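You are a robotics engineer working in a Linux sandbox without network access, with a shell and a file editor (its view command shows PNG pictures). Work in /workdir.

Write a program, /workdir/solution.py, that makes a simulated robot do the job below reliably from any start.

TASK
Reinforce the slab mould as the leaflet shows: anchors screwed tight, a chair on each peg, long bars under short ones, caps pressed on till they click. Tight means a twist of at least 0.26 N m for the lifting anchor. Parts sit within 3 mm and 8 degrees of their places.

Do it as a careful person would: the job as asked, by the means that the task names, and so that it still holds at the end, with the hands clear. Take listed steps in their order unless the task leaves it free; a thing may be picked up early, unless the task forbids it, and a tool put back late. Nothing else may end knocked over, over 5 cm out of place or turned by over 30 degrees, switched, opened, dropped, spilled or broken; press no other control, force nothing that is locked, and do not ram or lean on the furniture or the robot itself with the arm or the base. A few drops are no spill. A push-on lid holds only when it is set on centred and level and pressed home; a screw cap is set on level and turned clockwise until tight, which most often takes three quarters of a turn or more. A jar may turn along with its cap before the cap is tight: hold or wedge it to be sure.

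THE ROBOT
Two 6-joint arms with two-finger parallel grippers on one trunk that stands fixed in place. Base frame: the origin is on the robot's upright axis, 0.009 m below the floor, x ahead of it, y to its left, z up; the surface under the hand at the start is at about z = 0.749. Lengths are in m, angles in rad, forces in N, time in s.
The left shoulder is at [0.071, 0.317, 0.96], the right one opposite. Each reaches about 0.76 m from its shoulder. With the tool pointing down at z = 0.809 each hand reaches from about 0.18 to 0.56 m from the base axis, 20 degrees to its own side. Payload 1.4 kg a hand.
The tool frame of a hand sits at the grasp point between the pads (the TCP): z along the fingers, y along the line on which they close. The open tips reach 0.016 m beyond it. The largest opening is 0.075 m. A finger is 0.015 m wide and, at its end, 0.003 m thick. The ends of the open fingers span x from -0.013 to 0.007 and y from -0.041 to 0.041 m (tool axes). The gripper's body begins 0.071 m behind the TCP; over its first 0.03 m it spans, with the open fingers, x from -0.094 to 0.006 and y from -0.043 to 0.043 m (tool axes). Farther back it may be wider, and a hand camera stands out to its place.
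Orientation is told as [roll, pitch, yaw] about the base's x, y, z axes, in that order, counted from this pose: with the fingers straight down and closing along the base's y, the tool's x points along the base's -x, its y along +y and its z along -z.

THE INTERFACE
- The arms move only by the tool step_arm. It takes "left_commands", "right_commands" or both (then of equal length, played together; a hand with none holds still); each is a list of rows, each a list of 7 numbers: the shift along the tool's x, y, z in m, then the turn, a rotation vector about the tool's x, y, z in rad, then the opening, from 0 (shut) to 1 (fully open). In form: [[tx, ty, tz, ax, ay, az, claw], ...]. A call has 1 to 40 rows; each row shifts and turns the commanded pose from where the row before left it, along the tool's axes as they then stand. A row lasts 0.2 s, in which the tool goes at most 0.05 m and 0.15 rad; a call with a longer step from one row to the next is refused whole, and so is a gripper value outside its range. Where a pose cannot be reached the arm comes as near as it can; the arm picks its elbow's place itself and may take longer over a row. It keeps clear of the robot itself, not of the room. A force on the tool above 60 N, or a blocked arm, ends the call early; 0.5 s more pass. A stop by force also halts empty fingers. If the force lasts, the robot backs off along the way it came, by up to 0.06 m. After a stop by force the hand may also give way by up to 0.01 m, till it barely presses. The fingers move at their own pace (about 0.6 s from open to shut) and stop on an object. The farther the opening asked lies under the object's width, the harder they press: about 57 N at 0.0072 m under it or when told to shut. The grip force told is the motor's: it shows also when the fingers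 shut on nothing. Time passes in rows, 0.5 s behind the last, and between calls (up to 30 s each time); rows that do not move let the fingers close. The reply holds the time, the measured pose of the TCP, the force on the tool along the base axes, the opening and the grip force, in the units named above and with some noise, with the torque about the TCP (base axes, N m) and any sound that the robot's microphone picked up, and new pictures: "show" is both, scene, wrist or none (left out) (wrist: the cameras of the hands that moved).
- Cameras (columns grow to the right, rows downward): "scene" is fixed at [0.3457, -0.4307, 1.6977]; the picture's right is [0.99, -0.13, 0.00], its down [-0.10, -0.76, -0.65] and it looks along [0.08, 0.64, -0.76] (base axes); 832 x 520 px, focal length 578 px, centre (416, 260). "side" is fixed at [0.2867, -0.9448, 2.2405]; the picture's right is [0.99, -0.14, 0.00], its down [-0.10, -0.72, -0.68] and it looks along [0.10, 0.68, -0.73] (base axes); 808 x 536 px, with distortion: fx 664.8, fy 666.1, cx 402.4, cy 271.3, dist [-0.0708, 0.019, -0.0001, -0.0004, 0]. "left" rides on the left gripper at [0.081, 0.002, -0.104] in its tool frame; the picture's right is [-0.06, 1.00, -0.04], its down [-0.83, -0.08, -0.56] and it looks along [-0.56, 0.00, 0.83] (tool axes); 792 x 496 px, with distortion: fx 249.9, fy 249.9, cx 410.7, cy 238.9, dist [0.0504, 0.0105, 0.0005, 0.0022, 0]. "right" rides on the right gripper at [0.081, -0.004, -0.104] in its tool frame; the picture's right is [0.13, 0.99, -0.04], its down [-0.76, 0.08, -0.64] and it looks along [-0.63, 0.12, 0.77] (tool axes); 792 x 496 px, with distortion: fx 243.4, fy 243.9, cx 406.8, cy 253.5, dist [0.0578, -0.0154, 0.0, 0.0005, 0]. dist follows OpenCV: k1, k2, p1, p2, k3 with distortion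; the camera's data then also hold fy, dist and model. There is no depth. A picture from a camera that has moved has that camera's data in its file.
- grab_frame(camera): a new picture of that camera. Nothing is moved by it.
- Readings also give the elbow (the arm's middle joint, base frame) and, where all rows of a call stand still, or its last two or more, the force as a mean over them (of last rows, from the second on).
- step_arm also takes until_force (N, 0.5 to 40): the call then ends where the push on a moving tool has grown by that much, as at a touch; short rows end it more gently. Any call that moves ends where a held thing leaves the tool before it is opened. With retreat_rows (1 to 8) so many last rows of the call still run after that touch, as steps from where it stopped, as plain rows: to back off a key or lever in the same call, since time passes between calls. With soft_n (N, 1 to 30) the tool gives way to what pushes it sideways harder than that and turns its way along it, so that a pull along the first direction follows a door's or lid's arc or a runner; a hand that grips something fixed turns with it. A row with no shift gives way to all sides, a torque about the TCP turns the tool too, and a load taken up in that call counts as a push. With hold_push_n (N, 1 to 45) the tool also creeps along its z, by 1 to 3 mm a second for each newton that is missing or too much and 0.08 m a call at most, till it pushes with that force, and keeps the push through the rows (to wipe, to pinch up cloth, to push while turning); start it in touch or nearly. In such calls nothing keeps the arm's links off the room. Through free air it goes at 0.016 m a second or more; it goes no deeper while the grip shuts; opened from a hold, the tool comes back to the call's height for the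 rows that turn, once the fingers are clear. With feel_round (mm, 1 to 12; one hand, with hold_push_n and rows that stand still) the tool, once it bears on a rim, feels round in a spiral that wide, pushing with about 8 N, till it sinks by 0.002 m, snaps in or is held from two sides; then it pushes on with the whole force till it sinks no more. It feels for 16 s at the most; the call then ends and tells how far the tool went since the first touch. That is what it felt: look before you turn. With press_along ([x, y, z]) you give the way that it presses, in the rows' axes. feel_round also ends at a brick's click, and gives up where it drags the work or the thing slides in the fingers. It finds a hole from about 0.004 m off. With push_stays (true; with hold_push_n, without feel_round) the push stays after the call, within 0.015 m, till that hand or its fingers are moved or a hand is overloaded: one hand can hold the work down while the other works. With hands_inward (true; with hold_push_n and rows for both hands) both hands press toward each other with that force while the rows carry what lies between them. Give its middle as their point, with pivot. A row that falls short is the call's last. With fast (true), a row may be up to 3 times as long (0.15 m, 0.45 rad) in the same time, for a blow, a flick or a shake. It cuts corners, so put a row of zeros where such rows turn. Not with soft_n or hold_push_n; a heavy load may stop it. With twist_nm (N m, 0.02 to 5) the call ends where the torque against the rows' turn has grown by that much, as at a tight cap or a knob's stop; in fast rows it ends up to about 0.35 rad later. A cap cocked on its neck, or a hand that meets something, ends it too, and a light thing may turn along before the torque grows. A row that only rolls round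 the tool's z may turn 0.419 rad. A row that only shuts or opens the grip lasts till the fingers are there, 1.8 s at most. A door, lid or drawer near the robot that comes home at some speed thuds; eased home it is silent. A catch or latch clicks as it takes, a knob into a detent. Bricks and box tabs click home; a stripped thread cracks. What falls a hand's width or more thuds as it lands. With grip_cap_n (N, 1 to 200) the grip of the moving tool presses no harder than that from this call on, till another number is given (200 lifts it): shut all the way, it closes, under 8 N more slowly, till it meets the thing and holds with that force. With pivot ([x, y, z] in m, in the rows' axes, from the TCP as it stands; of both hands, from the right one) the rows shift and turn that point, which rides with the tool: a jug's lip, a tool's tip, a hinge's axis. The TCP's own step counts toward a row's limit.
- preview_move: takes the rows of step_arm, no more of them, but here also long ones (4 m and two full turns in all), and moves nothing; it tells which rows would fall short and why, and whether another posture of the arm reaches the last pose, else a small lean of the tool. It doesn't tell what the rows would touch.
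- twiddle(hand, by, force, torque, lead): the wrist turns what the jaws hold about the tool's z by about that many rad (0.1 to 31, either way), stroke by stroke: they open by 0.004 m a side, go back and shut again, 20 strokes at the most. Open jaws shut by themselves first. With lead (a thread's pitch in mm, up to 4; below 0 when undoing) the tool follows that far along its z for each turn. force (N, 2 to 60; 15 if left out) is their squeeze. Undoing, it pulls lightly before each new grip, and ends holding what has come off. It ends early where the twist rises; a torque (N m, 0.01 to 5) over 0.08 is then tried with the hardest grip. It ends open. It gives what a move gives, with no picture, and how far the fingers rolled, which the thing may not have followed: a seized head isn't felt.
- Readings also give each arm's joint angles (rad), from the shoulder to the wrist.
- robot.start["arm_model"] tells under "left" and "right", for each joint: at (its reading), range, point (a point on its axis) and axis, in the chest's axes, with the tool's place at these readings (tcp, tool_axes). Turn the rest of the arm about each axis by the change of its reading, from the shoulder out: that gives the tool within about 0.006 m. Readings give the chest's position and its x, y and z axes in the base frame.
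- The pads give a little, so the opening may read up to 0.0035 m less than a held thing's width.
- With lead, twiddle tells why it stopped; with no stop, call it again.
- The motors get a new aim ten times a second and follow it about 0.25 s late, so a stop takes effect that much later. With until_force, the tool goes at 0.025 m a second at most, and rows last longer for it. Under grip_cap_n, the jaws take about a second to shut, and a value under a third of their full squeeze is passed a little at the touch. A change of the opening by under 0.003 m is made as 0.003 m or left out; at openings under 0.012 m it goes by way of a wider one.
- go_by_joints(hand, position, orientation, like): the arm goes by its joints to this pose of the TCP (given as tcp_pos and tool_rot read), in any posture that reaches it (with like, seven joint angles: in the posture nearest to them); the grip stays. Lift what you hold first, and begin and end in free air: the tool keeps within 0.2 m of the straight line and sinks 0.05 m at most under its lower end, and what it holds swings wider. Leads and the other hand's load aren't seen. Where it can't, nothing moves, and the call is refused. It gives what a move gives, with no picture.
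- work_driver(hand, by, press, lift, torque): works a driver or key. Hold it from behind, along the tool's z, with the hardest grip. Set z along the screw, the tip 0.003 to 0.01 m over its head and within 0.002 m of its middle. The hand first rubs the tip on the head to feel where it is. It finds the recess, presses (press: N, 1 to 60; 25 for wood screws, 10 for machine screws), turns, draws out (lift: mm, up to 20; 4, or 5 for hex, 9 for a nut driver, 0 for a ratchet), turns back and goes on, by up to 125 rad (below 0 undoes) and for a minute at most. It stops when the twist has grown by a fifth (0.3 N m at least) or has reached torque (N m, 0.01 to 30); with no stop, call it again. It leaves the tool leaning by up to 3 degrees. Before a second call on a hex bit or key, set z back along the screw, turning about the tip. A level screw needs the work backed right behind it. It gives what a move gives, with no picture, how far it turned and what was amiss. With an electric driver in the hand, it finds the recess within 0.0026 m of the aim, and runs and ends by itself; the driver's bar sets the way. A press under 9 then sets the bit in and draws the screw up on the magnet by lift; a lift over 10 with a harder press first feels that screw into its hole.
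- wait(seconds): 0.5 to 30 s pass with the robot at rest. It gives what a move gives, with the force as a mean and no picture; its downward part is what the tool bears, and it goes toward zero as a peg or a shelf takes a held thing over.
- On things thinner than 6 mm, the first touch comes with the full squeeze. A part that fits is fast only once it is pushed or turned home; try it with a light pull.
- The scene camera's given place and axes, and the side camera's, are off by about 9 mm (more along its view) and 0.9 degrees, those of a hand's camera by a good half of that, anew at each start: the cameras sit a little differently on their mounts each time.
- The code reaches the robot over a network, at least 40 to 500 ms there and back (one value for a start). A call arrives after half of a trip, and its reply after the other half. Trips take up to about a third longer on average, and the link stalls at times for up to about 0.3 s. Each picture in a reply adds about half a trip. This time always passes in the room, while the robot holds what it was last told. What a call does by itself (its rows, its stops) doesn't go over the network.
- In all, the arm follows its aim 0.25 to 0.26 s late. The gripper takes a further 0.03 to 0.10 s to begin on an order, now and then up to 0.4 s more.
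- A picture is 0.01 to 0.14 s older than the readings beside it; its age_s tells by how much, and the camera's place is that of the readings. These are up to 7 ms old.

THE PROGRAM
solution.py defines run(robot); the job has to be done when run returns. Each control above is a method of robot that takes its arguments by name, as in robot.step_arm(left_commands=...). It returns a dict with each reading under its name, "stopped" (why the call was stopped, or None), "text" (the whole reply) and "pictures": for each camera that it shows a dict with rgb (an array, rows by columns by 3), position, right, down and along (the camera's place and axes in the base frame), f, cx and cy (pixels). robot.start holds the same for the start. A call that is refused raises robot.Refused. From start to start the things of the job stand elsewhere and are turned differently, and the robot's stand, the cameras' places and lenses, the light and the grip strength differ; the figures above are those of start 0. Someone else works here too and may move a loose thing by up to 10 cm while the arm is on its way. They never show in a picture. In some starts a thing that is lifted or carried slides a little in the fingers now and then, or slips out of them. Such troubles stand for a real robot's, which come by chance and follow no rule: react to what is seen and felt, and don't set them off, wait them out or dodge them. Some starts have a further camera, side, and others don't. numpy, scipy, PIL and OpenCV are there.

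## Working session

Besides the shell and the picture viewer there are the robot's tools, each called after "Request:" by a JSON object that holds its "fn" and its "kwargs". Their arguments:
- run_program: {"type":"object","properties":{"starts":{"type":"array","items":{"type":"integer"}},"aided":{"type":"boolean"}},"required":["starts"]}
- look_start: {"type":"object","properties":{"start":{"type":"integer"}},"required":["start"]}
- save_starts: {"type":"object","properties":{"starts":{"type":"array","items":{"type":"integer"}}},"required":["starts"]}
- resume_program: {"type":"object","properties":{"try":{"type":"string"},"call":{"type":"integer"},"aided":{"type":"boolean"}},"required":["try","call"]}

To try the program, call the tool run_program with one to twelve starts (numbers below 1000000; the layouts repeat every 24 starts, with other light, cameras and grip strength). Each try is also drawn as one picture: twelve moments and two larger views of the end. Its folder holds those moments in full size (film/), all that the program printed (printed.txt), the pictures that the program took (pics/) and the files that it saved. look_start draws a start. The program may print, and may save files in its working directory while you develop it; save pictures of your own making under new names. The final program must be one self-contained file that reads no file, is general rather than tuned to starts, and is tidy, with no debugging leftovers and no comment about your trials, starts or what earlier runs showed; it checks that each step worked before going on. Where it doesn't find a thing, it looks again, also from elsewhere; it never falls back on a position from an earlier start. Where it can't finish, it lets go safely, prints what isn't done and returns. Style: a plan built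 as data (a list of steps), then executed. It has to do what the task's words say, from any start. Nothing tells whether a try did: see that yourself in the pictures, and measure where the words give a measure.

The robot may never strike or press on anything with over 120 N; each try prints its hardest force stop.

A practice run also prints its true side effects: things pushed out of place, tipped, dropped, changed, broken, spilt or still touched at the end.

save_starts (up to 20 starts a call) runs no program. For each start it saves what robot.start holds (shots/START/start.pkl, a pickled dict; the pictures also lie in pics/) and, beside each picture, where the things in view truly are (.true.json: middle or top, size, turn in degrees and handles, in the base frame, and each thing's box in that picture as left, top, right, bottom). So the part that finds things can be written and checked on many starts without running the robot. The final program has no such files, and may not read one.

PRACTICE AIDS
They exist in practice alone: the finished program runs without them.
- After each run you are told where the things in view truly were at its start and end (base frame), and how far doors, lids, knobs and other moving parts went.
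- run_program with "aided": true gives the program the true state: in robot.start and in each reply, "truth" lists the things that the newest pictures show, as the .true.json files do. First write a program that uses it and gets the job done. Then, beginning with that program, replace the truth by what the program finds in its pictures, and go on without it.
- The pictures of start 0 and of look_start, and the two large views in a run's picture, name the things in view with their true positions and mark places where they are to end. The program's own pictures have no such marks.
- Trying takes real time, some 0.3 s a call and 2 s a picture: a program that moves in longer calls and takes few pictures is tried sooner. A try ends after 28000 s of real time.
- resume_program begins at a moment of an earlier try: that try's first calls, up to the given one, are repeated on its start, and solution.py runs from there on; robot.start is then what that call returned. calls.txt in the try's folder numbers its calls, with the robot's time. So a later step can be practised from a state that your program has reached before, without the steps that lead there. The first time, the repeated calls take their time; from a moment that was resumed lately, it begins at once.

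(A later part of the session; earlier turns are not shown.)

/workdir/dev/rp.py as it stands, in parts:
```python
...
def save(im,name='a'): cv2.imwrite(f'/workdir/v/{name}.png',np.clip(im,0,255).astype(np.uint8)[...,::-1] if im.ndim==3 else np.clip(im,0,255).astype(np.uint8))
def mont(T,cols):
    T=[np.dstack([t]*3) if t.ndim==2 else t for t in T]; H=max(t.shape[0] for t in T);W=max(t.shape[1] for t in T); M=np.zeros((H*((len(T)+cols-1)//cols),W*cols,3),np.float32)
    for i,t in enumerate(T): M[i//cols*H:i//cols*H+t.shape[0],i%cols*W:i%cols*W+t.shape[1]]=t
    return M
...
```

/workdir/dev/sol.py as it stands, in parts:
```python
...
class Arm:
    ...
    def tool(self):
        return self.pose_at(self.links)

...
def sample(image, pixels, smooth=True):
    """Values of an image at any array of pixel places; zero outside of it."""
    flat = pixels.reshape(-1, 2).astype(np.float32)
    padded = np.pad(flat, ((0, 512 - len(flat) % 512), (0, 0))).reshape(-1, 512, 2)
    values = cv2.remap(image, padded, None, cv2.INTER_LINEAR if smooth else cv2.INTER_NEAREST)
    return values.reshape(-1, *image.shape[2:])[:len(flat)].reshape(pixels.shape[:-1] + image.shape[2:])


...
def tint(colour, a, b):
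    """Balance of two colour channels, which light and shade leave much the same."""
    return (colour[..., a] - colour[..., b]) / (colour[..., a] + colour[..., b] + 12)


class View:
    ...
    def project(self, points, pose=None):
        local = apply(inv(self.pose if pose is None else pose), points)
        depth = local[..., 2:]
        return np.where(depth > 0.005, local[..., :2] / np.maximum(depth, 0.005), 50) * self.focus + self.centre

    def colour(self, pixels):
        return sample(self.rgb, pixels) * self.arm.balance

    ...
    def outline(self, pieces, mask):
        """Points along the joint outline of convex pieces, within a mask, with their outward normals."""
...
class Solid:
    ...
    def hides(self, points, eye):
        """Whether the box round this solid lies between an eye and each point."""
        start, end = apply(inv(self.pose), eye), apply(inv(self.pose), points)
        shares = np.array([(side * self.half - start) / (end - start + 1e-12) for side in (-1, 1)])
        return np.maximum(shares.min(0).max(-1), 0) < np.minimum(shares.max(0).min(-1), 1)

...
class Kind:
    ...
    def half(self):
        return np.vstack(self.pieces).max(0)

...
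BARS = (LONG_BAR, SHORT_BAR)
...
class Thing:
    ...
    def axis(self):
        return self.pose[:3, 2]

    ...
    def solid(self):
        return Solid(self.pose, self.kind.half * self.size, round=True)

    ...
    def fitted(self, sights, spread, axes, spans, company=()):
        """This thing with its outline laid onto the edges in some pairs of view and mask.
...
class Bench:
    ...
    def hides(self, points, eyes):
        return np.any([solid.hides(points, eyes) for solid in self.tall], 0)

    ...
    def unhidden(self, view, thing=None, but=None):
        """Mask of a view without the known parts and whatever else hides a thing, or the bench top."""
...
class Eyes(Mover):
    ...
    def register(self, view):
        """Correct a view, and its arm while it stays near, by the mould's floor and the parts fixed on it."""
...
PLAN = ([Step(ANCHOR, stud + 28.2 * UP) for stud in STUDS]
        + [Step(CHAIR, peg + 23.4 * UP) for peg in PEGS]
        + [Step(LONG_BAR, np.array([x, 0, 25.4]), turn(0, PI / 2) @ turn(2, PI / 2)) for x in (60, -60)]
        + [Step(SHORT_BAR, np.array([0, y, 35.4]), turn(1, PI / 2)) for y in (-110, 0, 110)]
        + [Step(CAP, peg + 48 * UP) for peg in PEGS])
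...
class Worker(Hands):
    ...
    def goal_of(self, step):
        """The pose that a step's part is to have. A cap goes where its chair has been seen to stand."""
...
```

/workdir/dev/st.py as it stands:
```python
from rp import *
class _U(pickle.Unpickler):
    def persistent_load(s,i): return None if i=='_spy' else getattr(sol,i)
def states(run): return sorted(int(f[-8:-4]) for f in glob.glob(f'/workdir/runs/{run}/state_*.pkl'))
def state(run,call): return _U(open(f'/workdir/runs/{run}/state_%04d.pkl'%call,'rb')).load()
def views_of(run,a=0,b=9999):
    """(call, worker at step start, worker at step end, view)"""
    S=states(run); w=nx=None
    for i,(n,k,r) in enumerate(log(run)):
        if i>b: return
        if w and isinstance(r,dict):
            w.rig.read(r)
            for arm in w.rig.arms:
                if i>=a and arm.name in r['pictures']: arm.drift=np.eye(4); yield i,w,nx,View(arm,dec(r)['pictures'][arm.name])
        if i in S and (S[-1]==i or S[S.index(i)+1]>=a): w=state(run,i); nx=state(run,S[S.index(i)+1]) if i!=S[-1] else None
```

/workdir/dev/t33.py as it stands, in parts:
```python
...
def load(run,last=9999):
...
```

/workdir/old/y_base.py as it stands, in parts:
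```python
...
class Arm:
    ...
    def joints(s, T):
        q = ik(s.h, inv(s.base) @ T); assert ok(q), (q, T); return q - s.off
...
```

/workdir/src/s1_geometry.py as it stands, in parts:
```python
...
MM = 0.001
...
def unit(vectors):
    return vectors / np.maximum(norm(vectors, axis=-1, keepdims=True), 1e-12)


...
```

```bash
cd /workdir; ls shots/10/pics; python3 -c "
import json
d=json.load(open('shots/10/pics/000_scene.true.json')); print(json.dumps(d)[:2500])"; cat dev/t31.py | head -30
```

```text
000_left.json
000_left.png
000_left.true.json
000_right.json
000_right.png
000_right.true.json
000_scene.json
000_scene.png
000_scene.true.json
000_side.json
000_side.png
000_side.true.json
{"time_s": 0.0, "things": [{"name": "bar chair", "centre": [0.587, -0.092, 0.761], "size": [0.04, 0.04, 0.046], "yaw": -123.0, "tilt": 0, "foot_top_z": [0.738, 0.784], "box": [522, 234, 546, 267]}, {"name": "bar chair", "centre": [0.691, -0.235, 0.761], "size": [0.04, 0.04, 0.046], "yaw": -152.0, "tilt": 0, "foot_top_z": [0.738, 0.784], "box": [619, 275, 649, 310]}, {"name": "bar chair", "centre": [0.534, -0.18, 0.761], "size": [0.04, 0.04, 0.046], "yaw": 110.0, "tilt": 0, "foot_top_z": [0.738, 0.784], "box": [517, 273, 543, 309]}, {"name": "bar chair", "centre": [0.51, -0.402, 0.761], "size": [0.04, 0.04, 0.046], "yaw": -21.0, "tilt": 0, "foot_top_z": [0.738, 0.784], "box": [575, 386, 609, 428]}, {"name": "bar chair", "centre": [0.268, -0.155, 0.761], "size": [0.04, 0.04, 0.046], "yaw": 79.0, "tilt": 0, "foot_top_z": [0.738, 0.784], "box": [353, 301, 380, 338]}, {"name": "bar chair", "centre": [0.64, -0.372, 0.761], "size": [0.04, 0.04, 0.046], "yaw": -77.0, "tilt": 0, "foot_top_z": [0.738, 0.784], "box": [644, 345, 679, 385]}, {"name": "short ribbed bar", "centre": [0.402,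 0.482, 0.758], "size": [0.01, 0.01, 0.206], "yaw": -90.0, "tilt": 90, "foot_top_z": [0.753, 0.764], "box": [305, 112, 369, 125]}, {"name": "short ribbed bar", "centre": [0.402, 0.443, 0.758], "size": [0.01, 0.01, 0.206], "yaw": -90.0, "tilt": 90, "foot_top_z": [0.753, 0.764], "box": [309, 122, 359, 133]}, {"name": "short ribbed bar", "centre": [0.402, 0.404, 0.758], "size": [0.01, 0.01, 0.206], "yaw": -90.0, "tilt": 90, "foot_top_z": [0.753, 0.764], "box": [312, 130, 361, 142]}, {"name": "long ribbed bar", "centre": [0.402, 0.364, 0.758], "size": [0.01, 0.01, 0.304], "yaw": -90.0, "tilt": 90, "foot_top_z": [0.753, 0.764], "box": [293, 139, 362, 154]}, {"name": "long ribbed bar", "centre": [0.402, 0.325, 0.758], "size": [0.01, 0.01, 0.304], "yaw": -90.0, "tilt": 90, "foot_top_z": [0.753, 0.764], "box": [297, 157, 310, 163]}, {"name": "chair cap", "centre": [0.211, -0.036, 0.746], "size": [0.039, 0.039, 0.016], "yaw": -106.0, "tilt": 0, "foot_top_z": [0.738, 0.754], "box": [301, 271, 326, 294]}, {"name": "chair cap", "centre": [0.565, -0.012, 0.746], "size": [0.039, 0.039, 0.016], "yaw": -86.0, "tilt": 0, "foot_top_z": [0.738, 0.754]}, {"name": "chair cap", "centre": [0.21, -0.143, 0.746], "size": [0.039, 0.039, 0.016], "yaw": 177.0, "tilt": 0, "foot_top_z": [0.738, 0.754], "box": [314, 316, 340, 341]}, {"name": "chair cap", "centre": [0.404, -0.193, 0.746], "size": [0.039, 0.039, 0.016]
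from rp import *
np.set_printoptions(precision=2)
def gauge(b,truth):
    T=np.array([t['centre'] for t in truth if 'centre' in t and ('chair' in t['name'] or 'bar' in t['name'])]); P=np.array([p.middle for p in b.parts]); G=np.eye(4)
    for tol in (.035,.015,.004,.003):
        D=norm(apply(G,P)[:,None]-T,axis=2); k=D.min(1)<tol; A,B=P[k],T[D.argmin(1)[k]]
        R=Rotation.align_vectors(B-B.mean(0),A-A.mean(0))[0].as_matrix(); G=frame(B.mean(0)-R@A.mean(0),R)
    return G,k.sum(),norm(apply(G,A)-B,axis=1).mean(),norm(B-B.mean(0))/norm(A-A.mean(0))
if __name__=='__main__':
  for s in sys.argv[1:]:
    rig,b,views,truth=scene(s[:3]); G,k,e,sc=gauge(b,truth); a=[a for a in rig.arms if a.name[0]==s[3]][0]
    print(s,k,e,sc,'bases',[(difference(SHOULDERS[x.name],G@x.base)*1e3).round() for x in rig.arms],'mount',(difference(a.bracket,a.mount)*1e3).round())
    V=sorted([v for v in views if v.arm is a],key=lambda v:-v.joints[2])
    for v in V[:1]+V[4:6]+V[-6:]:
        rd=SHOULDERS[a.name]@forward(v.joints); R=turn(2,v.joints[0])[:3,:3]; e=(difference(rd,G@v.tool).reshape(2,3)@R).ravel()*1e3
        print('  ',v.joints,e.round().astype(int),(v.slack.reshape(2,3)@R*1e3).ravel().round().astype(int),rd[:3,3])
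```

```bash
cd /workdir/dev; cat > t53.py <<'E'
from st import *
run=sys.argv[1]; a,b=int(sys.argv[2]),int(sys.argv[3]); T=[]
last=state(run,states(run)[-1]); bars=[p for p in last.bench.fixed if p.kind in BARS]; S=states(run)
rows={}
for i,w,nx,v in views_of(run,a,b):
    w.register(v)
    for k,bar in enumerate(bars):
        if i<S[9+k]-5: continue
        for e in (-1,1):
            p=bar.middle+bar.axis*e*np.sign(bar.axis.sum())*bar.solid.half[2]
            if w.bench.hides(p[None],v.eye)[0] or not sample(v.clear,v.project(p[None]),False)[0] or norm(p-v.eye)>.27: continue
            c=v.project(p); Sz=110; kk=Sz/(0.035*v.focus/((p-v.eye)@v.pose[:3,2]))
            im=cv2.warpAffine(v.rgb,np.array([[kk,0,Sz/2-kk*c[0]],[0,kk,Sz/2-kk*c[1]]]),(Sz,Sz),flags=cv2.INTER_CUBIC); im=(255*(im/255.)**.7).astype(np.uint8)
            for u in v.project(v.outline(bar.pieces,v.clear)[0])[::2]: cv2.circle(im,tuple(np.round(((u-c)*kk+Sz/2)*16).astype(int).tolist()),4,(0,255,255),-1,8,4)
            cv2.putText(im,'%d b%d %+d'%(i,k,e),(2,12),0,.4,(255,0,0)); rows.setdefault((k,e),[]).append(im)
for key in sorted(rows):
    r=rows[key]; T+=[r[j] for j in np.linspace(0,len(r)-1,9).round().astype(int)]
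save(mont(T,9))
E
python3 t53.py 036_start322 430 9999
```

```text
(no output)
```

View /workdir/v/a.png

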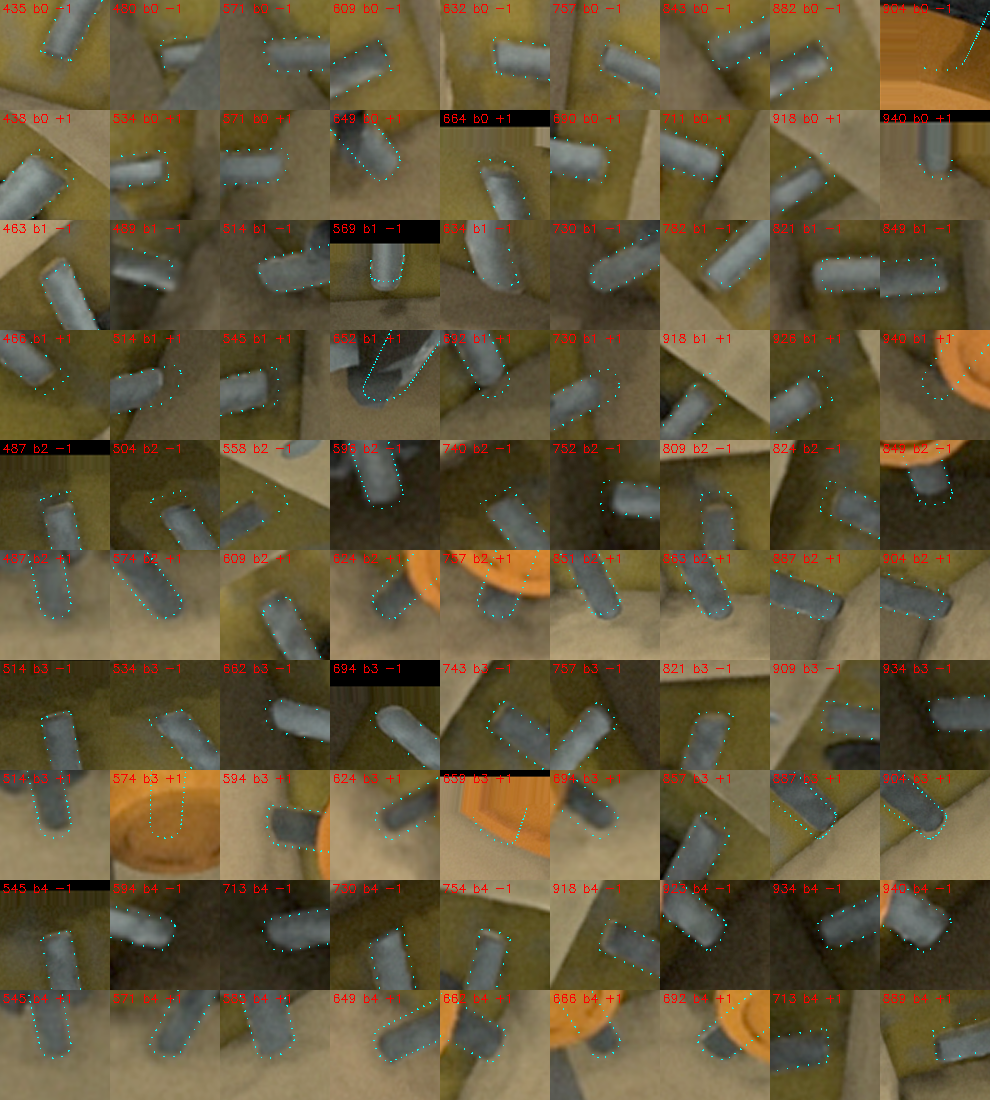

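```bash
cd /workdir/dev; cat > t54.py <<'E'
from st import *
np.set_printoptions(precision=1)
for n in sys.argv[1:]:
    run='036_start'+n; S=states(run); last=state(run,S[-1]); bars=[p for p in last.bench.fixed if p.kind in BARS]
    V={}
    for i,w,nx,v in views_of(run,S[8],S[min(13,len(S)-1)]):
        if i in S[9:] or i+2 in S[9:] or i+3 in S[9:] or i+4 in S[9:] or i+5 in S[9:] or i+6 in S[9:]:
            w.register(v); V.setdefault(len(w.bench.fixed)-8,[]).append((nx,v))
    out=[]
    for k,L in V.items():
        if k<0: continue
        nx=L[-1][0]; bar=nx.bench.fixed[8+k]; sights=[(v,nx.bench.unhidden(v,bar,bar)) for _,v in L[-3:]]
        for v,m in sights: v.__dict__.pop('features',None)
        goal=nx.goal_of(PLAN[8+k]); out.append((k,bar.pose,bar.size,goal,sights))
        r=[]
        for span in (4,8,12):
            f=bar.fitted(sights,[0.004]*3+[.06,.06,0,.03],bar.pose[:3,:3],np.geomspace(span,1.5,7))
            r.append(np.array([(f.middle-goal[:3,3])@goal[:3,2]*np.sign(goal[:3,2].sum())*1e3,(f.size/bar.size-1)*2*bar.kind.half[2],f.match*100,f.doubt[:3].max()*1e3]))
        print(n,k,'%.3f'%(bar.size*1e3),*r)
    pickle.dump(out,open('/tmp/bars%s.pkl'%n,'wb'))
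E
(python3 t54.py 312 313 314 315 316 > /tmp/a.txt &  python3 t54.py 317 318 319 321 322 > /tmp/b.txt; wait); cat /tmp/a.txt /tmp/b.txt
```

```text
312 0 1.076 [-0.3 -3.  83.9  0.6] [-0.3 -3.1 84.3  0.6] [-0.3 -3.  84.9  0.6]
312 1 1.076 [-0.2 -2.3 66.1  0.8] [-2.1 -5.7 68.9  0.4] [-2.1 -5.7 70.3  0.4]
312 2 1.076 [ 2.6 -1.9 86.1  0.4] [ 3.  -2.3 86.2  0.4] [ 2.9 -2.3 85.6  0.4]
312 3 1.076 [ 0.8 -0.7 76.9  0.5] [ 1.9 -2.5 79.4  0.4] [ 1.9 -2.4 78.9  0.5]
312 4 1.076 [ 0.5 -3.9 82.9  0.5] [ 0.5 -3.9 83.5  0.5] [ 0.5 -3.9 84.   0.5]
313 0 1.037 [ 1.4 -2.1 95.1  0.5] [ 1.4 -2.1 95.   0.5] [ 1.4 -2.2 95.   0.5]
313 1 1.037 [-1.2 -2.5 89.2  3. ] [-1.4 -2.6 88.9  3. ] [-1.2 -2.5 89.1  3. ]
313 2 1.037 [-0.7 -3.  70.9  0.4] [-0.7 -3.3 72.3  0.4] [-0.7 -3.2 72.5  0.4]
313 3 1.037 [-1.1 -1.2 79.6  0.3] [-0.9 -1.8 80.8  0.3] [-0.9 -1.9 81.5  0.3]
313 4 1.037 [-0.2 -2.6 87.1  0.7] [-0.1 -2.7 88.6  0.7] [-0.1 -2.6 88.5  0.7]
314 0 0.943 [-0.6 -1.7 70.9  0.6] [-0.6 -1.7 71.2  0.6] [-0.6 -1.7 71.7  0.6]
314 1 0.943 [ 0.3  0.5 64.   0.6] [ 0.4  0.5 63.4  0.6] [ 0.5  0.5 64.1  0.6]
314 2 0.943 [ 0.9 -1.4 76.6  0.3] [ 0.9 -1.4 75.9  0.3] [ 0.9 -1.5 75.4  0.3]
314 3 0.943 [ 2.  -3.  89.5  0.5] [ 2.  -3.  89.7  0.5] [ 2.  -3.  89.2  0.5]
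314 4 0.943 [ 0.9 -2.1 78.5  0.4] [ 0.9 -2.1 78.8  0.4] [ 0.9 -2.1 78.2  0.4]
315 0 1.045 [ 0.6  0.3 74.1  1. ] [ 2.3 -2.8 77.4  1. ] [ 2.3 -2.9 77.8  1. ]
315 1 1.045 [ 3.1 -3.  73.1  0.6] [ 3.1 -3.  73.4  0.6] [ 3.1 -3.1 73.9  0.6]
315 2 1.045 [ 3.  -3.  73.7  0.4] [ 3.  -3.1 74.   0.4] [ 3.  -3.  73.5  0.4]
315 3 1.045 [ 1.9 -3.3 79.   0.5] [ 1.7 -3.6 79.4  0.5] [ 1.5 -4.1 79.6  0.6]
315 4 1.045 [ 0.5 -3.6 77.4  0.4] [ 0.5 -3.5 77.6  0.5] [ 0.5 -3.4 78.3  0.4]
316 0 1.063 [-0.3 -1.7 77.   0.5] [-0.4 -1.5 77.4  0.5] [-0.4 -1.4 77.7  0.5]
316 1 1.063 [ 2.6 -2.2 63.6  0.5] [ 2.5 -2.2 61.   0.5] [ 2.5 -2.4 60.1  0.5]
316 2 1.063 [ 2.1 -2.1 78.9  0.3] [ 3.2 -2.5 82.7  0.4] [ 3.4 -2.2 81.5  0.4]
316 3 1.063 [-2.8 -3.  75.5  0.6] [-2.8 -3.  75.4  0.6] [-2.8 -3.1 76.   0.6]
317 0 1.037 [-1.3 -2.9 72.1  1.3] [-1.8 -3.9 74.2  1.3] [-1.7 -3.8 74.6  1.3]
317 1 1.037 [-1.7 -1.7 66.   0.5] [-1.7 -1.8 66.5  0.5] [-1.6 -1.9 65.8  0.5]
317 2 1.037 [ 2.1 -2.  74.9  0.4] [ 2.2 -2.  75.9  0.5] [ 2.2 -2.2 75.3  0.5]
317 3 1.037 [ 2.  -0.4 70.   0.7] [ 3.4 -3.  75.1  0.5] [ 3.4 -3.  75.3  0.5]
317 4 1.037 [ 1.7 -1.4 76.2  0.6] [ 2.  -2.  76.6  1.3] [ 1.8 -1.4 76.4  0.7]
318 0 0.970 [ 0.9 -1.9 80.   0.9] [ 1.2 -2.4 79.8  0.9] [ 1.3 -2.8 80.2  0.9]
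318 1 0.970 [ 0.9  0.  73.8  2.4] [ 2.7 -4.  76.8  2.4] [ 2.8 -3.9 77.9  2.4]
318 2 0.970 [-0.3  0.9 77.9  0.6] [-0.3  0.9 77.9  0.6] [-0.3  1.  77.8  0.6]
318 3 0.970 [ 0.8 -1.5 67.5  0.3] [ 0.9 -1.8 65.4  0.3] [ 0.9 -1.8 65.4  0.3]
318 4 0.970 [ 0.8 -1.7 78.   0.4] [ 0.9 -1.9 78.1  0.4] [ 0.9 -1.9 77.8  0.4]
319 0 0.992 [-1.1 -3.4 79.4  2.5] [-1.  -3.4 80.2  2.4] [-1.1 -3.3 80.6  2.4]
319 1 0.992 [-0.5 -2.5 81.5  0.5] [-0.5 -2.5 81.3  0.5] [-0.6 -2.5 81.2  0.5]
319 2 0.992 [ 2.3 -3.1 71.3  0.4] [ 2.3 -3.3 71.5  0.4] [ 2.3 -3.2 71.4  0.4]
319 3 0.992 [ 2.1 -2.6 67.   0.4] [ 2.1 -2.5 69.   0.4] [ 2.1 -2.5 69.4  0.4]
319 4 0.992 [ 0.9 -2.4 79.5  0.4] [ 0.8 -2.5 79.7  0.4] [ 0.8 -2.5 79.9  0.4]
321 0 1.027 [ 1.8 -2.3 78.5  0.4] [ 1.8 -2.3 78.2  0.4] [ 1.8 -2.2 78.1  0.4]
321 1 1.027 [ 0.2 -0.  59.9  0.6] [-1.5 -3.6 64.2  0.6] [-1.4 -3.7 66.3  0.6]
321 2 1.027 [ 0.8 -1.5 78.1  0.4] [ 0.7 -1.5 78.   0.4] [ 0.6 -1.4 77.7  0.4]
321 3 1.027 [-0.3 -2.5 61.1  1.8] [-0.4 -2.6 62.5  1.9] [-0.4 -2.6 62.1  1.9]
321 4 1.027 [ 0.3 -1.6 76.5  0.5] [ 1.2 -2.9 75.6  0.5] [ 1.1 -2.5 76.9  0.5]
322 0 0.979 [-2.  -3.8 76.3  0.7] [-2.  -3.5 77.7  0.7] [-2.  -3.6 77.3  0.7]
322 1 0.979 [-0.5 -0.  77.4  0.9] [-2.4 -1.8 81.1  0.9] [-2.4 -1.8 83.2  0.8]
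322 2 0.979 [ 1.5  1.3 84.1  0.4] [ 1.5  1.3 83.9  0.4] [ 1.5  1.3 83.9  0.4]
322 3 0.979 [-0.2 -1.3 75.1  0.5] [-0.3 -1.8 76.9  0.5] [-0.2 -1.7 76.   0.5]
322 4 0.979 [-0.4 -1.9 78.1  0.4] [-0.5 -2.  77.6  0.4] [-0.5 -1.9 78.   0.5]
```

```bash
cd /workdir/dev; cat > t55.py <<'E'
from st import *
for n in sys.argv[1:]:
    run='036_start'+n; S=states(run); last=state(run,S[-1]); bars=[p for p in last.bench.fixed if p.kind in BARS]; D=[]
    for i,w,nx,v in views_of(run,S[9]-6):
        if norm(v.tool[:3,3]-w.bench.mould.middle)>.3: continue
        w.register(v)
        for k,bar in enumerate(bars):
            if i<S[9+k]-5: continue
            goal=last.goal_of(PLAN[8+k]); ax=bar.axis*np.sign(bar.axis.sum()); mid=bar.middle+ax*((goal[:3,3]-bar.middle)@ax); mid[2]=goal[2,3]
            mask=w.bench.unhidden(v,bar,next((p for p in w.bench.parts if p.kind is bar.kind and norm(p.middle-bar.middle)<.01),None))
            for e in (-1,1):
                p=mid+ax*e*bar.solid.half[2]; to=unit(v.eye-p); c=to@ax*e; side=unit(to-ax*(to@ax)); lat=np.cross(ax,side)
                pts=p+side*0.005*(-np.sign(c))+np.arange(-14,14.01,.25)[None,:,None]*MM*ax*e+np.linspace(-2,2,5)[:,None,None]*MM*lat
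                px=v.project(pts)
                if norm(p-v.eye)>.3 or sample(mask,px[:,24:-24],False).mean()<1: continue
                D.append((k,e,i,c,norm(p-v.eye),v.joints[2],v.colour(px).mean(0),bool(v.gap<.06),v.arm.name))
    pickle.dump(D,open('/tmp/ends%s.pkl'%n,'wb'))
E
(python3 t55.py 312 315 319 &  python3 t55.py 317 322 314; wait); cat > t56.py <<'E'
from rp import *
from scipy.ndimage import gaussian_filter1d as g1
T=[]
for n in (312,315,319,317,322,314):
    D=pickle.load(open('/tmp/ends%s.pkl'%n,'rb'))
    for k in range(5):
        im=np.full((170,220,3),255,np.uint8); im[5::10]=230; im[85]=0; im[:,140]=150; im[:,0]=im[0]=0
        for kk,e,i,c,d,el,col,held,a in D:
            if kk!=k: continue
            r=g1(tint(col,0,2),4,order=1); j=r[20:-20].argmax()+20; x=(j-56)/4*e
            cv2.circle(im,(int(140+c*130),int(85-x*10)),2,(255,0,0) if e>0 else (0,0,255),-1 if el>.9 else 1)
        cv2.putText(im,'%d b%d'%(n,k),(2,12),0,.4,(0,0,0)); T.append(im)
save(mont(T,5))
E
python3 t56.py
```

```text
(no output)
```

View /workdir/v/a.png

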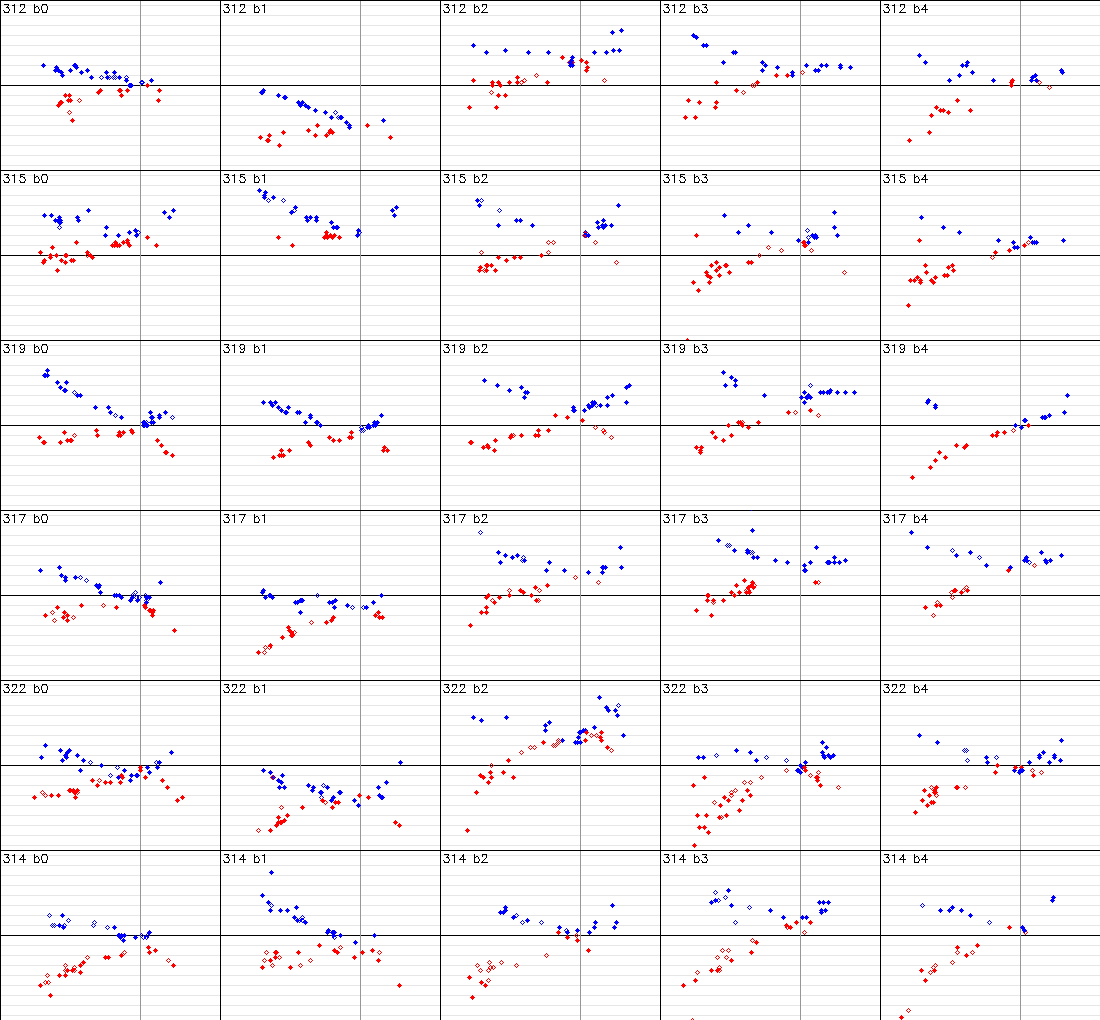

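```bash
cd /workdir; for r in 312 313 314 315 316 317 318 319 320 321 322; do awk -v r=$r '/ stroke /{t+=$4; n++; last=$5" "$6" "$7} /twist/{tw=tw" "$3":"$6} /SITS anchor/{print r, n, t, last, tw, "|", $4,$5,$6; t=0;n=0;tw=""}' runs/036_start$r/notes.txt; done | cut -c1-220; grep -E "^(21[0-3]|35[0-8]) " runs/036_start313/notes.txt | cut -c1-140; grep -E "^(38[6-9]|39[01]|41[7-9]|420) " runs/036_start318/notes.txt | cut -c1-140;  grep -E "^(16[0-3]) " runs/036_start314/notes.txt | cut -c1-140; grep -E "^(73[2-9]|740) " runs/036_start312/notes.txt | cut -c1-140; grep -E "^(68[0-9]|69[0-2]) " runs/036_start322/notes.txt | cut -c1-140
```

```text
312 7 23.1 [0.19 -0.27 0.87]  2.77:0.18] 2.80:0.26] 2.81:0.87] | [-0.4 0.1 -0.6
312 8 23.13 [0.17 -0.01 0.68]  0.04:0.06] 0.06:0.18] 0.07:0.68] | [-0.4 -0.1 -1.0
313 9 27.45 [0.13 -0.2 0.55]  1.08:0.16] 1.09:0.55] | [-0.1 0.4 -1.3
313 9 27.55 [0.16 0.12 0.67]  1.01:0.32] 1.04:0.44] 1.09:0.43] 1.14:0.48] 1.17:0.67] | [0.1 0.2 -1.4
314 9 22.17 [0.17 -0.01 0.69]  1.60:-0.02] 1.61:0.37] 1.63:0.69] | [0.1 0.4 -0.9
314 13 21.76 [-0.03 0.46 0.75]  0.33:0.09] 0.34:0.75] | [-0.2 -0.2 -0.5
315 8 23.91 [0.08 0.03 0.6]  1.52:0.23] 1.53:0.6] | [0.1 0.1 -1.2
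315 8 23.94 [0.06 -0.09 0.56]  0.18:0.1] 0.20:0.32] 0.25:0.4] 0.28:0.56] | [-0.0 0.0 -1.1
316 9 28.73 [-0.07 0.25 0.89]  2.64:0.01] 2.65:0.4] 2.66:0.89] | [0.0 -0.1 -1.0
316 14 28.75 [0.49 -0.19 0.71]  1.82:0.22] 1.84:0.71] | [-0.1 -0.1 -1.0
317 8 23.34 [-0.02 0.04 0.53]  0.15:-0.06] 0.16:0.31] 0.21:0.36] 0.24:0.44] 0.27:0.53] | [0.1 -0.1 -1.1
317 8 23.28 [-0.07 0.02 0.51]  0.95:-0.01] 0.96:0.29] 0.99:0.51] | [0.3 -0.0 -1.1
318 7 22.48 [0.22 0.42 0.99]  2.19:0.02] 2.20:0.45] 2.21:0.99] | [-0.1 -0.0 -1.0
318 7 22.49 [0.11 0.05 0.71]  2.70:-0.07] 2.70:0.18] 2.71:0.71] | [-0.1 0.0 -0.6
319 8 25.76 [-0.05 0.7 0.79]  2.81:0.46] 2.82:0.79] | [-0.0 0.1 -1.0
319 9 25.78 [0.16 -0.13 0.59]  0.12:0.28] 0.14:0.59] | [0.0 -0.1 -1.3
320 7 21.91 [-0.07 0.13 0.68]  1.67:0.23] 1.67:0.68] | [-0.2 -0.0 -1.1
320 7 21.92 [0.02 -0.1 0.55]  1.58:0.16] 1.59:0.55] | [0.0 0.1 -1.1
321 9 28 [0.05 -0.21 0.56]  1.51:0.56] | [-0.1 -0.1 -1.0
321 9 28.01 [0.18 0.06 0.71]  0.96:0.37] 0.96:0.71] | [-0.3 -0.0 -0.9
322 9 29.98 [0.1 0.28 0.64]  2.87:0.24] 2.89:0.64] | [-0.2 -0.2 -0.8
322 9 29.99 [0.18 0.25 0.71]  2.83:0.17] 2.86:0.21] 2.88:0.71] | [-0.4 0.1 -0.3
213 register 0.72 111 [0.586 0.437 0.439 0.087 -0.151 -0.891]
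213 inspect anchor 0.04 403 [-0.6 0.8 0.7 -12.4 0.5 -0.0]
213 TROUBLE the anchor is not where it was
352 register 0.88 344 [0.5 1.3 -0.6 -2.2 0.9 -0.1]
355 register 0.00 0 [0 0 0 0 0 0]
358 register 0.68 34 [-0.082 0.226 0.652 0.553 0.535 -0.029]
358 inspect chair 0.03 543 [-0.4 0.2 0.2 -2.5 1.4 -7.3]
358 TROUBLE the chair is not where it was
358 LEG left 1.76 True [0.599 0.174 0.767] [0.466 0.358 0.788]
386 servo 0.00 [-0.2 0.6 -1.1 0.2 3.4 -1.5] [-0.6 0.5 1.7]
387 servo 0.00 [1.6 0.9 1.2 0.6 -7.7 0.8] [6.2 1.4 0.3]
388 servo 0.00 [-3.0 -0.2 -5.1 -2.0 6.2 0.7] [5.3 1.8 0.1]
389 servo 0.00 [1.8 1.1 3.0 0.3 -2.6 0.3] [-6.7 -0.8 0.5]
390 servo 0.00 [2.1 1.3 3.3 0.4 -3.3 0.3] [1.5 -0.4 -0.3]
391 servo 0.00 [2.1 1.2 3.2 0.4 -3.2 0.2] [2.3 0.5 -0.6]
391 TROUBLE the fingers don't get round the chair
391 LEG right 3.39 False [0.691 -0.141 0.756] [0.304 -0.114 0.756]
418 register 0.00 0 [0 0 0 0 0 0]
420 register 0.09 21 [-0.018 0.057 0.145 0.117 -0.056 0.052]
420 inspect chair 0.07 624 [0.7 1.6 0.0 -20.2 -1.0 88.8]
420 TROUBLE the chair is not where it was
160 register 0.70 408 [-0.75 -0.147 -0.801 -0.469 -0.498 0.628]
163 register 0.98 145 [-0.294 0.537 0.738 0.567 0.445 -0.459]
163 inspect cap 0.00 297 [0 0 0 0 0 0]
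163 TROUBLE the cap is not where it was
163 LEG left inf True [0.637 -0.042 0.763] [0.455 0.101 0.795]
163 PUSH 3.84 right [0.637 -0.042 0.763] [0.4 1.4 0.3 1.0 -0.1 1.9] [0.008 -0.09 0]
733 register 0.00 0 [0 0 0 0 0 0]
733 sight cap 0.93 138 [-1.2 0.408 0.495 -0 -0 -0]
734 servo 0.00 [2.0 1.6 3.5 -0.8 -8.9 7.3] [3.9 -1.7 1.4]
735 servo 0.00 [-0.9 1.3 -2.1 1.0 8.7 -0.7] [-7.4 5.3 0.6]
736 servo 0.00 [0.7 0.7 1.5 -4.8 -4.1 0.3] [0.3 -0.4 0.5]
736 sight cap 0.00 158 [0 0 0 0 0 0]
737 servo 0.00 [-0.6 0.7 -1.5 4.6 5.0 0.5] [-2.6 1.3 0.2]
738 servo 0.00 [1.0 -0.3 1.8 -2.1 -6.4 0.5] [-2.6 2.5 2.2]
739 take 0.00
740 TROUBLE the cap is not where it was
740 LEG left inf True [0.629 0.293 0.756] [0.378 0.282 0.821]
740 PUSH 7.48 left [0.629 0.293 0.756] [0.149 1.3 0.495 0.99 -0.371 -0.322] [0.006 -0.024 0]
680 press  [-1.2 -0.6 55.4] 0.17
686 register 0.72 538 [-0.732 -0.148 -0.933 -0.001 0.657 -1.4]
690 register 0.85 474 [-0.631 0.171 -0.146 0.413 0.219 -0.599]
692 register 0.76 420 [-0.118 -0.494 -0.256 -0.548 0.382 -0.129]
692 inspect cap 0.85 292 [0.0 0.0 0.7 -12.1 4.9 -0.1]
692 TROUBLE the cap has not clicked
```

```bash
cd /workdir; for r in 312 313 314 315 317 318 319 321 322; do echo $r $(grep -E " press " runs/036_start$r/notes.txt | sed -E 's/heard[^[]*/S/; s/^[0-9]+ press//'); done | cut -c1-240; for r in 312 313 314 315 317 318 319 321 322; do echo $r $(grep -E "SNAPPED" runs/036_start$r/notes.txt | awk '{print $3,$4,$5"]"}'); done;  for r in 312 313 314 315 316 317 318 319 320 321 322; do echo $r $(grep -E "SITS chair" runs/036_start$r/notes.txt | awk '{print $4,$5,$6,$9}'); done; grep -E "^(66[0-9]|67[0-9]|69[3-9]|70[0-9]) " runs/036_start322/notes.txt | cut -c1-140
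```

```text
312 S[-0.4 -0.7 35.8] 0.10 S[-3.7 -1.5 29.7] 0.09 S[1.4 0.5 30.1] 0.10 S[-0.8 0.5 26.0] 0.05 S[-3.1 -0.9 37.9] 0.08 S[-1.1 -1.7 34.4] 0.07
313 S[0.5 1.2 29.1] 0.08 S[1.9 0.4 35.2] 0.10 S[-4.6 -0.6 15.6] 0.04 S[0.2 0.1 21.6] 0.04 S[0.7 -1.0 16.3] 0.03 S[-0.1 0.9 34.5] 0.07
314 S[2.1 -0.4 9.6] 0.04 S[-7.4 -4.3 8.3] 0.04 S[0.8 0.4 7.3] 0.02 S[-2.2 0.8 14.5] 0.04 S[-2.1 -1.6 20.4] 0.06 S[0.4 -0.6 18.6] 0.04
315 S[-3.8 0.8 15.0] 0.06 S[2.8 -3.1 14.7] 0.06 S[-1.7 -0.2 9.6] 0.04 S[-0.8 0.3 15.7] 0.04 S[-0.5 0.1 21.7] 0.07 S[-0.7 -0.2 17.6] 0.04
317 S[3.3 2.1 28.0] 0.12 S[0.1 1.3 21.5] 0.09 S[2.1 -0.3 16.8] 0.06 S[-1.0 1.9 13.2] 0.05 S[1.2 0.8 17.2] 0.05 S[1.0 -0.1 23.1] 0.06
318 [1.1 -0.3 49.6] 0.18 S[-7.2 3.3 8.7] 0.04 [1.1 -0.3 49.4] 0.17 [0.9 -1.2 54.1] 0.14 S[-1.2 1.3 6.7] 0.03 S[0.3 0.0 9.2] 0.01
319 S[0.0 -1.0 13.2] 0.04 S[-0.2 -1.0 14.8] 0.05 S[3.1 1.2 8.4] 0.03 [2.4 -0.3 51.2] 0.12 S[0.7 1.5 12.7] 0.02 S[2.3 0.7 12.0] 0.02
321 S[0.4 -0.8 12.6] 0.03 S[-0.3 -1.3 12.5] 0.04 S[-0.5 -0.7 24.2] 0.08 S[2.2 -0.5 30.0] 0.06 S[1.1 0.6 20.3] 0.04 S[0.9 0.7 22.5] 0.06
322 S[2.7 -2.2 7.3] 0.02 S[4.6 2.1 6.2] 0.02 [-1.2 -0.6 55.4] 0.17 [-0.5 1.5 49.6] 0.15 S[1.0 -1.1 9.2] 0.03 [-1.1 0.0 53.7] 0.18 S[0.8 -0.8 8.5] 0.01
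312 [-0.0 -0.2 0.4] [-0.4 0.4 0.8] [-0.4 0.3 0.9] [-0.1 0.3 1.1] [-0.5 -0.1 0.7] [-0.3 -0.4 1.2]
313 [0.5 -0.0 0.7] [0.2 -0.6 0.9] [-0.2 0.2 1.0] [0.7 0.3 0.7] [-0.8 -0.1 0.7] [0.2 0.2 0.0]
314 [0.4 -0.1 0.9] [0.1 -0.4 0.7] [0.5 -0.3 0.5] [-0.3 0.1 0.5] [-0.0 -0.3 1.2] [-0.2 -0.2 0.3]
315 [-0.5 0.3 0.6] [-0.2 0.6 0.6] [-0.6 0.3 0.8] [0.5 -0.1 0.9] [0.2 -0.2 1.6] [0.1 0.4 0.7]
317 [-0.4 0.2 0.5] [-0.6 0.2 0.3] [-0.094 -0.137 0.532] [-0.0 0.3 0.6] [-0.2 -0.2 0.3] [0.3 -0.5 1.0]
318 [-0.3 0.2 0.5] [-0.6 -0.0 0.5] [-0.2 0.3 0.8]
319 [-0.6 -0.3 0.8] [-0.1 -0.0 0.3] [-0.5 -0.0 0.6] [-0.5 0.1 0.4] [0.6 -0.4 0.5]
321 [0.4 -0.2 0.7] [0.4 -0.3 0.8] [0.1 -0.1 0.9] [-0.6 0.1 0.9] [-0.5 0.0 0.9] [0.3 0.4 1.3]
322 [0.2 0.1 1.3] [-0.2 0.5 1.3] [-0.1 0.1 0.4] [-0.7 -0.0 1.0]
312 [-0.7 -0.3 0.0 8.6] [-1.1 0.5 0.0 -5.8] [-1.4 -0.12 -0.056 0.499] [0.3 0.3 0.2 -7.0] [0.4 0.3 0.0 3.8] [-0.858 0.071 -0.008 1.3]
313 [-0.3 -0.2 -0.0 -11.9] [-0.8 0.2 -0.0 -7.3] [-0.7 0.1 -0.0 4.1] [-0.3 0.7 -0.0 -7.0] [-0.3 0.0 -0.0 -4.1] [-0.721 0.05 0.012 0.795]
314 [-0.9 0.1 -0.1 -6.7] [-0.3 0.2 -0.1 7.0] [-0.5 -0.3 -0.6 7.3] [0.1 0.3 -0.1 -12.9] [-0.6 -0.5 -0.1 5.4] [-0.4 -0.5 -0.0 -1.7]
315 [-0.616 -0.251 -0.03 0.244] [-0.0 -0.6 -0.0 4.0] [-0.5 -0.3 -0.0 4.8] [-0.1 -0.5 -0.1 6.2] [-0.463 0.055 0.093 -1.0] [0.2 0.2 -0.0 -3.0]
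316 [-0.4 -0.4 -0.0 3.8] [-0.278 -0.82 0.02 -0.285] [-0.6 -0.1 -0.3 -2.7] [-0.1 -0.3 0.0 -3.2] [0.1 -0.7 0.0 -8.2] [0.4 -0.7 -0.3 19.6]
317 [-0.2 -0.5 -0.0 -1.7] [-0.2 -0.4 -0.0 6.4] [-0.4 -0.8 -0.1 7.9] [0.3 -0.1 -0.0 -1.8] [-0.2 0.8 -0.0 -10.5] [-0.3 0.7 -0.0 -3.6]
318 [-0.852 -0.798 -0.074 -0.581] [0.126 -0.154 0.023 0.747] [-0.8 -0.0 -0.0 7.5] [0.6 -0.4 -0.2 3.6] [0.4 -0.0 -0.1 2.9] [0.092 0.323 -0.046 -1.2]
319 [-0.6 0.5 -0.0 4.2] [-0.9 0.5 -0.1 -6.4] [-0.6 -1.0 -0.1 -12.3] [-0.5 -0.5 -0.0 -1.6] [0.3 0.5 0.0 3.0] [-0.66 -0.092 -0.003 0.083]
320 [-0.6 -0.3 -0.1 -1.7] [-0.3 -0.6 -0.0 1.9] [-0.243 -0.658 -0.212 0.848] [-0.6 0.3 -0.0 -7.2] [-0.1 0.3 0.0 45.5] [-0.5 0.0 -0.1 -3.1]
321 [-0.701 -0.26 -0.073 -0.993] [-0.9 0.5 -0.1 -9.3] [-0.9 -0.0 -0.0 -6.7] [-0.8 0.2 -0.1 -3.9] [-0.6 0.3 0.0 9.6] [-0.6 -0.4 -0.0 4.9]
322 [-0.3 0.2 -0.0 3.7] [-0.5 -0.1 -0.0 11.4] [-0.9 -0.5 -0.1 5.1] [-0.391 -0.178 -0.016 -0.376] [-0.435 0.337 0.018 1.5] [-0.5 -0.0 0.1 -18.5]
662 register 0.80 675 [-0.233 -0.163 -0.19 0.373 -0.178 -1.1]
664 register 0.74 504 [0.1 -0.3 0.0 1.8 0.9 -2.1]
664 inspect cap 0.77 356 [0.2 0.3 -2.8 30.0 -17.1 0.0]
666 register 0.78 803 [-0.618 0.083 -0.14 0.711 -0.173 0.297]
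667 servo 0.00 [0.3 -0.5 1.6 -2.6 -2.2 -2.3] [-0.2 0.8 2.4]
668 servo 0.00 [-0.6 -0.3 -1.2 -1.9 2.6 1.2] [-1.3 1.1 1.5]
669 servo 0.00 [0.4 -0.5 1.5 -2.4 -0.3 1.2] [0.0 -0.5 2.1]
694 register 0.78 760 [-0.208 0.405 -0.112 0.467 0.089 -0.264]
695 servo 0.00 [0.7 0.4 -1.0 7.0 2.6 4.7] [-0.2 0.9 1.0]
696 servo 0.00 [1.2 -0.8 1.0 -2.3 -6.2 0.6] [0 0.2 1.3]
697 servo 0.00 [0.305 -0.43 0.707 -0.222 0.37 0.111] [-0.1 0.4 2.9]
707 press  [-0.5 1.5 49.6] 0.15
```

```bash
cd /workdir; grep -E "heard|STEP.*cap| press " runs/036_start322/notes.txt | cut -c1-160; cat runs/036_start3*/notes.txt | grep TEXT | sed -E 's/^[0-9]+ //; s/[-0-9.]+/N/g' | sort | uniq -c | sort -rn | cut -c1-260 | head -20
```

```text
549 STEP 13 cap at 60, 0 mm cpu 109.23
587 TEXT step_arm heard: snap
587 press heard: snap [2.7 -2.2 7.3] 0.02
596 STEP 14 cap at 60, -110 mm cpu 112.99
628 TEXT step_arm heard: snap
628 press heard: snap [4.6 2.1 6.2] 0.02
637 STEP 15 cap at 60, 110 mm cpu 115.68
656 TEXT step_arm heard: snap
680 press  [-1.2 -0.6 55.4] 0.17
707 press  [-0.5 1.5 49.6] 0.15
715 STEP 16 cap at -60, 0 mm cpu 119.69
748 TEXT step_arm heard: snap
748 press heard: snap [1.0 -1.1 9.2] 0.03
757 STEP 17 cap at -60, -110 mm cpu 122.64
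818 TEXT step_arm heard: snap
838 press  [-1.1 0.0 53.7] 0.18
849 STEP 18 cap at -60, 110 mm cpu 168.12
930 TEXT step_arm heard: snap
930 press heard: snap [0.8 -0.8 8.5] 0.01
     54 TEXT step_arm heard: snap
     14 TEXT step_arm stopped in row N (left hand): the torque grew by the amount asked; the commanded pose is now the measured one
      8 TEXT step_arm stopped in row N (right hand): the torque grew by the amount asked; the commanded pose is now the measured one
      3 TEXT step_arm the right forearm leant on something, up to N N
      1 TEXT step_arm stopped in row N (right hand): the held thing left the tool; the commanded pose is now the measured one
      1 TEXT go_by_joints the right forearm leant on something, up to N N
```

```bash
cd /workdir; grep -E "leant|left the tool" runs/0[23]*/notes.txt | cut -c1-160
```

```text
runs/026_start245/notes.txt:44 TEXT step_arm stopped in row 4 (right hand): the held thing left the tool; the commanded pose is now the measured one
runs/026_start245/notes.txt:<run_path>.Trouble: the right hand was stopped: stopped in row 4 (right hand): the held thing left the tool; the commanded pose is n
runs/027_start245/notes.txt:45 TEXT step_arm stopped in row 1 (right hand): the held thing left the tool; the commanded pose is now the measured one
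runs/028_start263/notes.txt:153 TEXT step_arm stopped in row 20 (right hand): the held thing left the tool; the commanded pose is now the measured one
runs/028_start269/notes.txt:43 TEXT step_arm stopped in row 3 (right hand): the held thing left the tool; the commanded pose is now the measured one
runs/036_start313/notes.txt:193 TEXT step_arm the right forearm leant on something, up to 9 N
runs/036_start313/notes.txt:194 TEXT step_arm the right forearm leant on something, up to 22 N
runs/036_start313/notes.txt:195 TEXT go_by_joints the right forearm leant on something, up to 11 N
runs/036_start313/notes.txt:196 TEXT step_arm the right forearm leant on something, up to 4 N
runs/036_start316/notes.txt:158 TEXT step_arm stopped in row 6 (right hand): the held thing left the tool; the commanded pose is now the measured one
```

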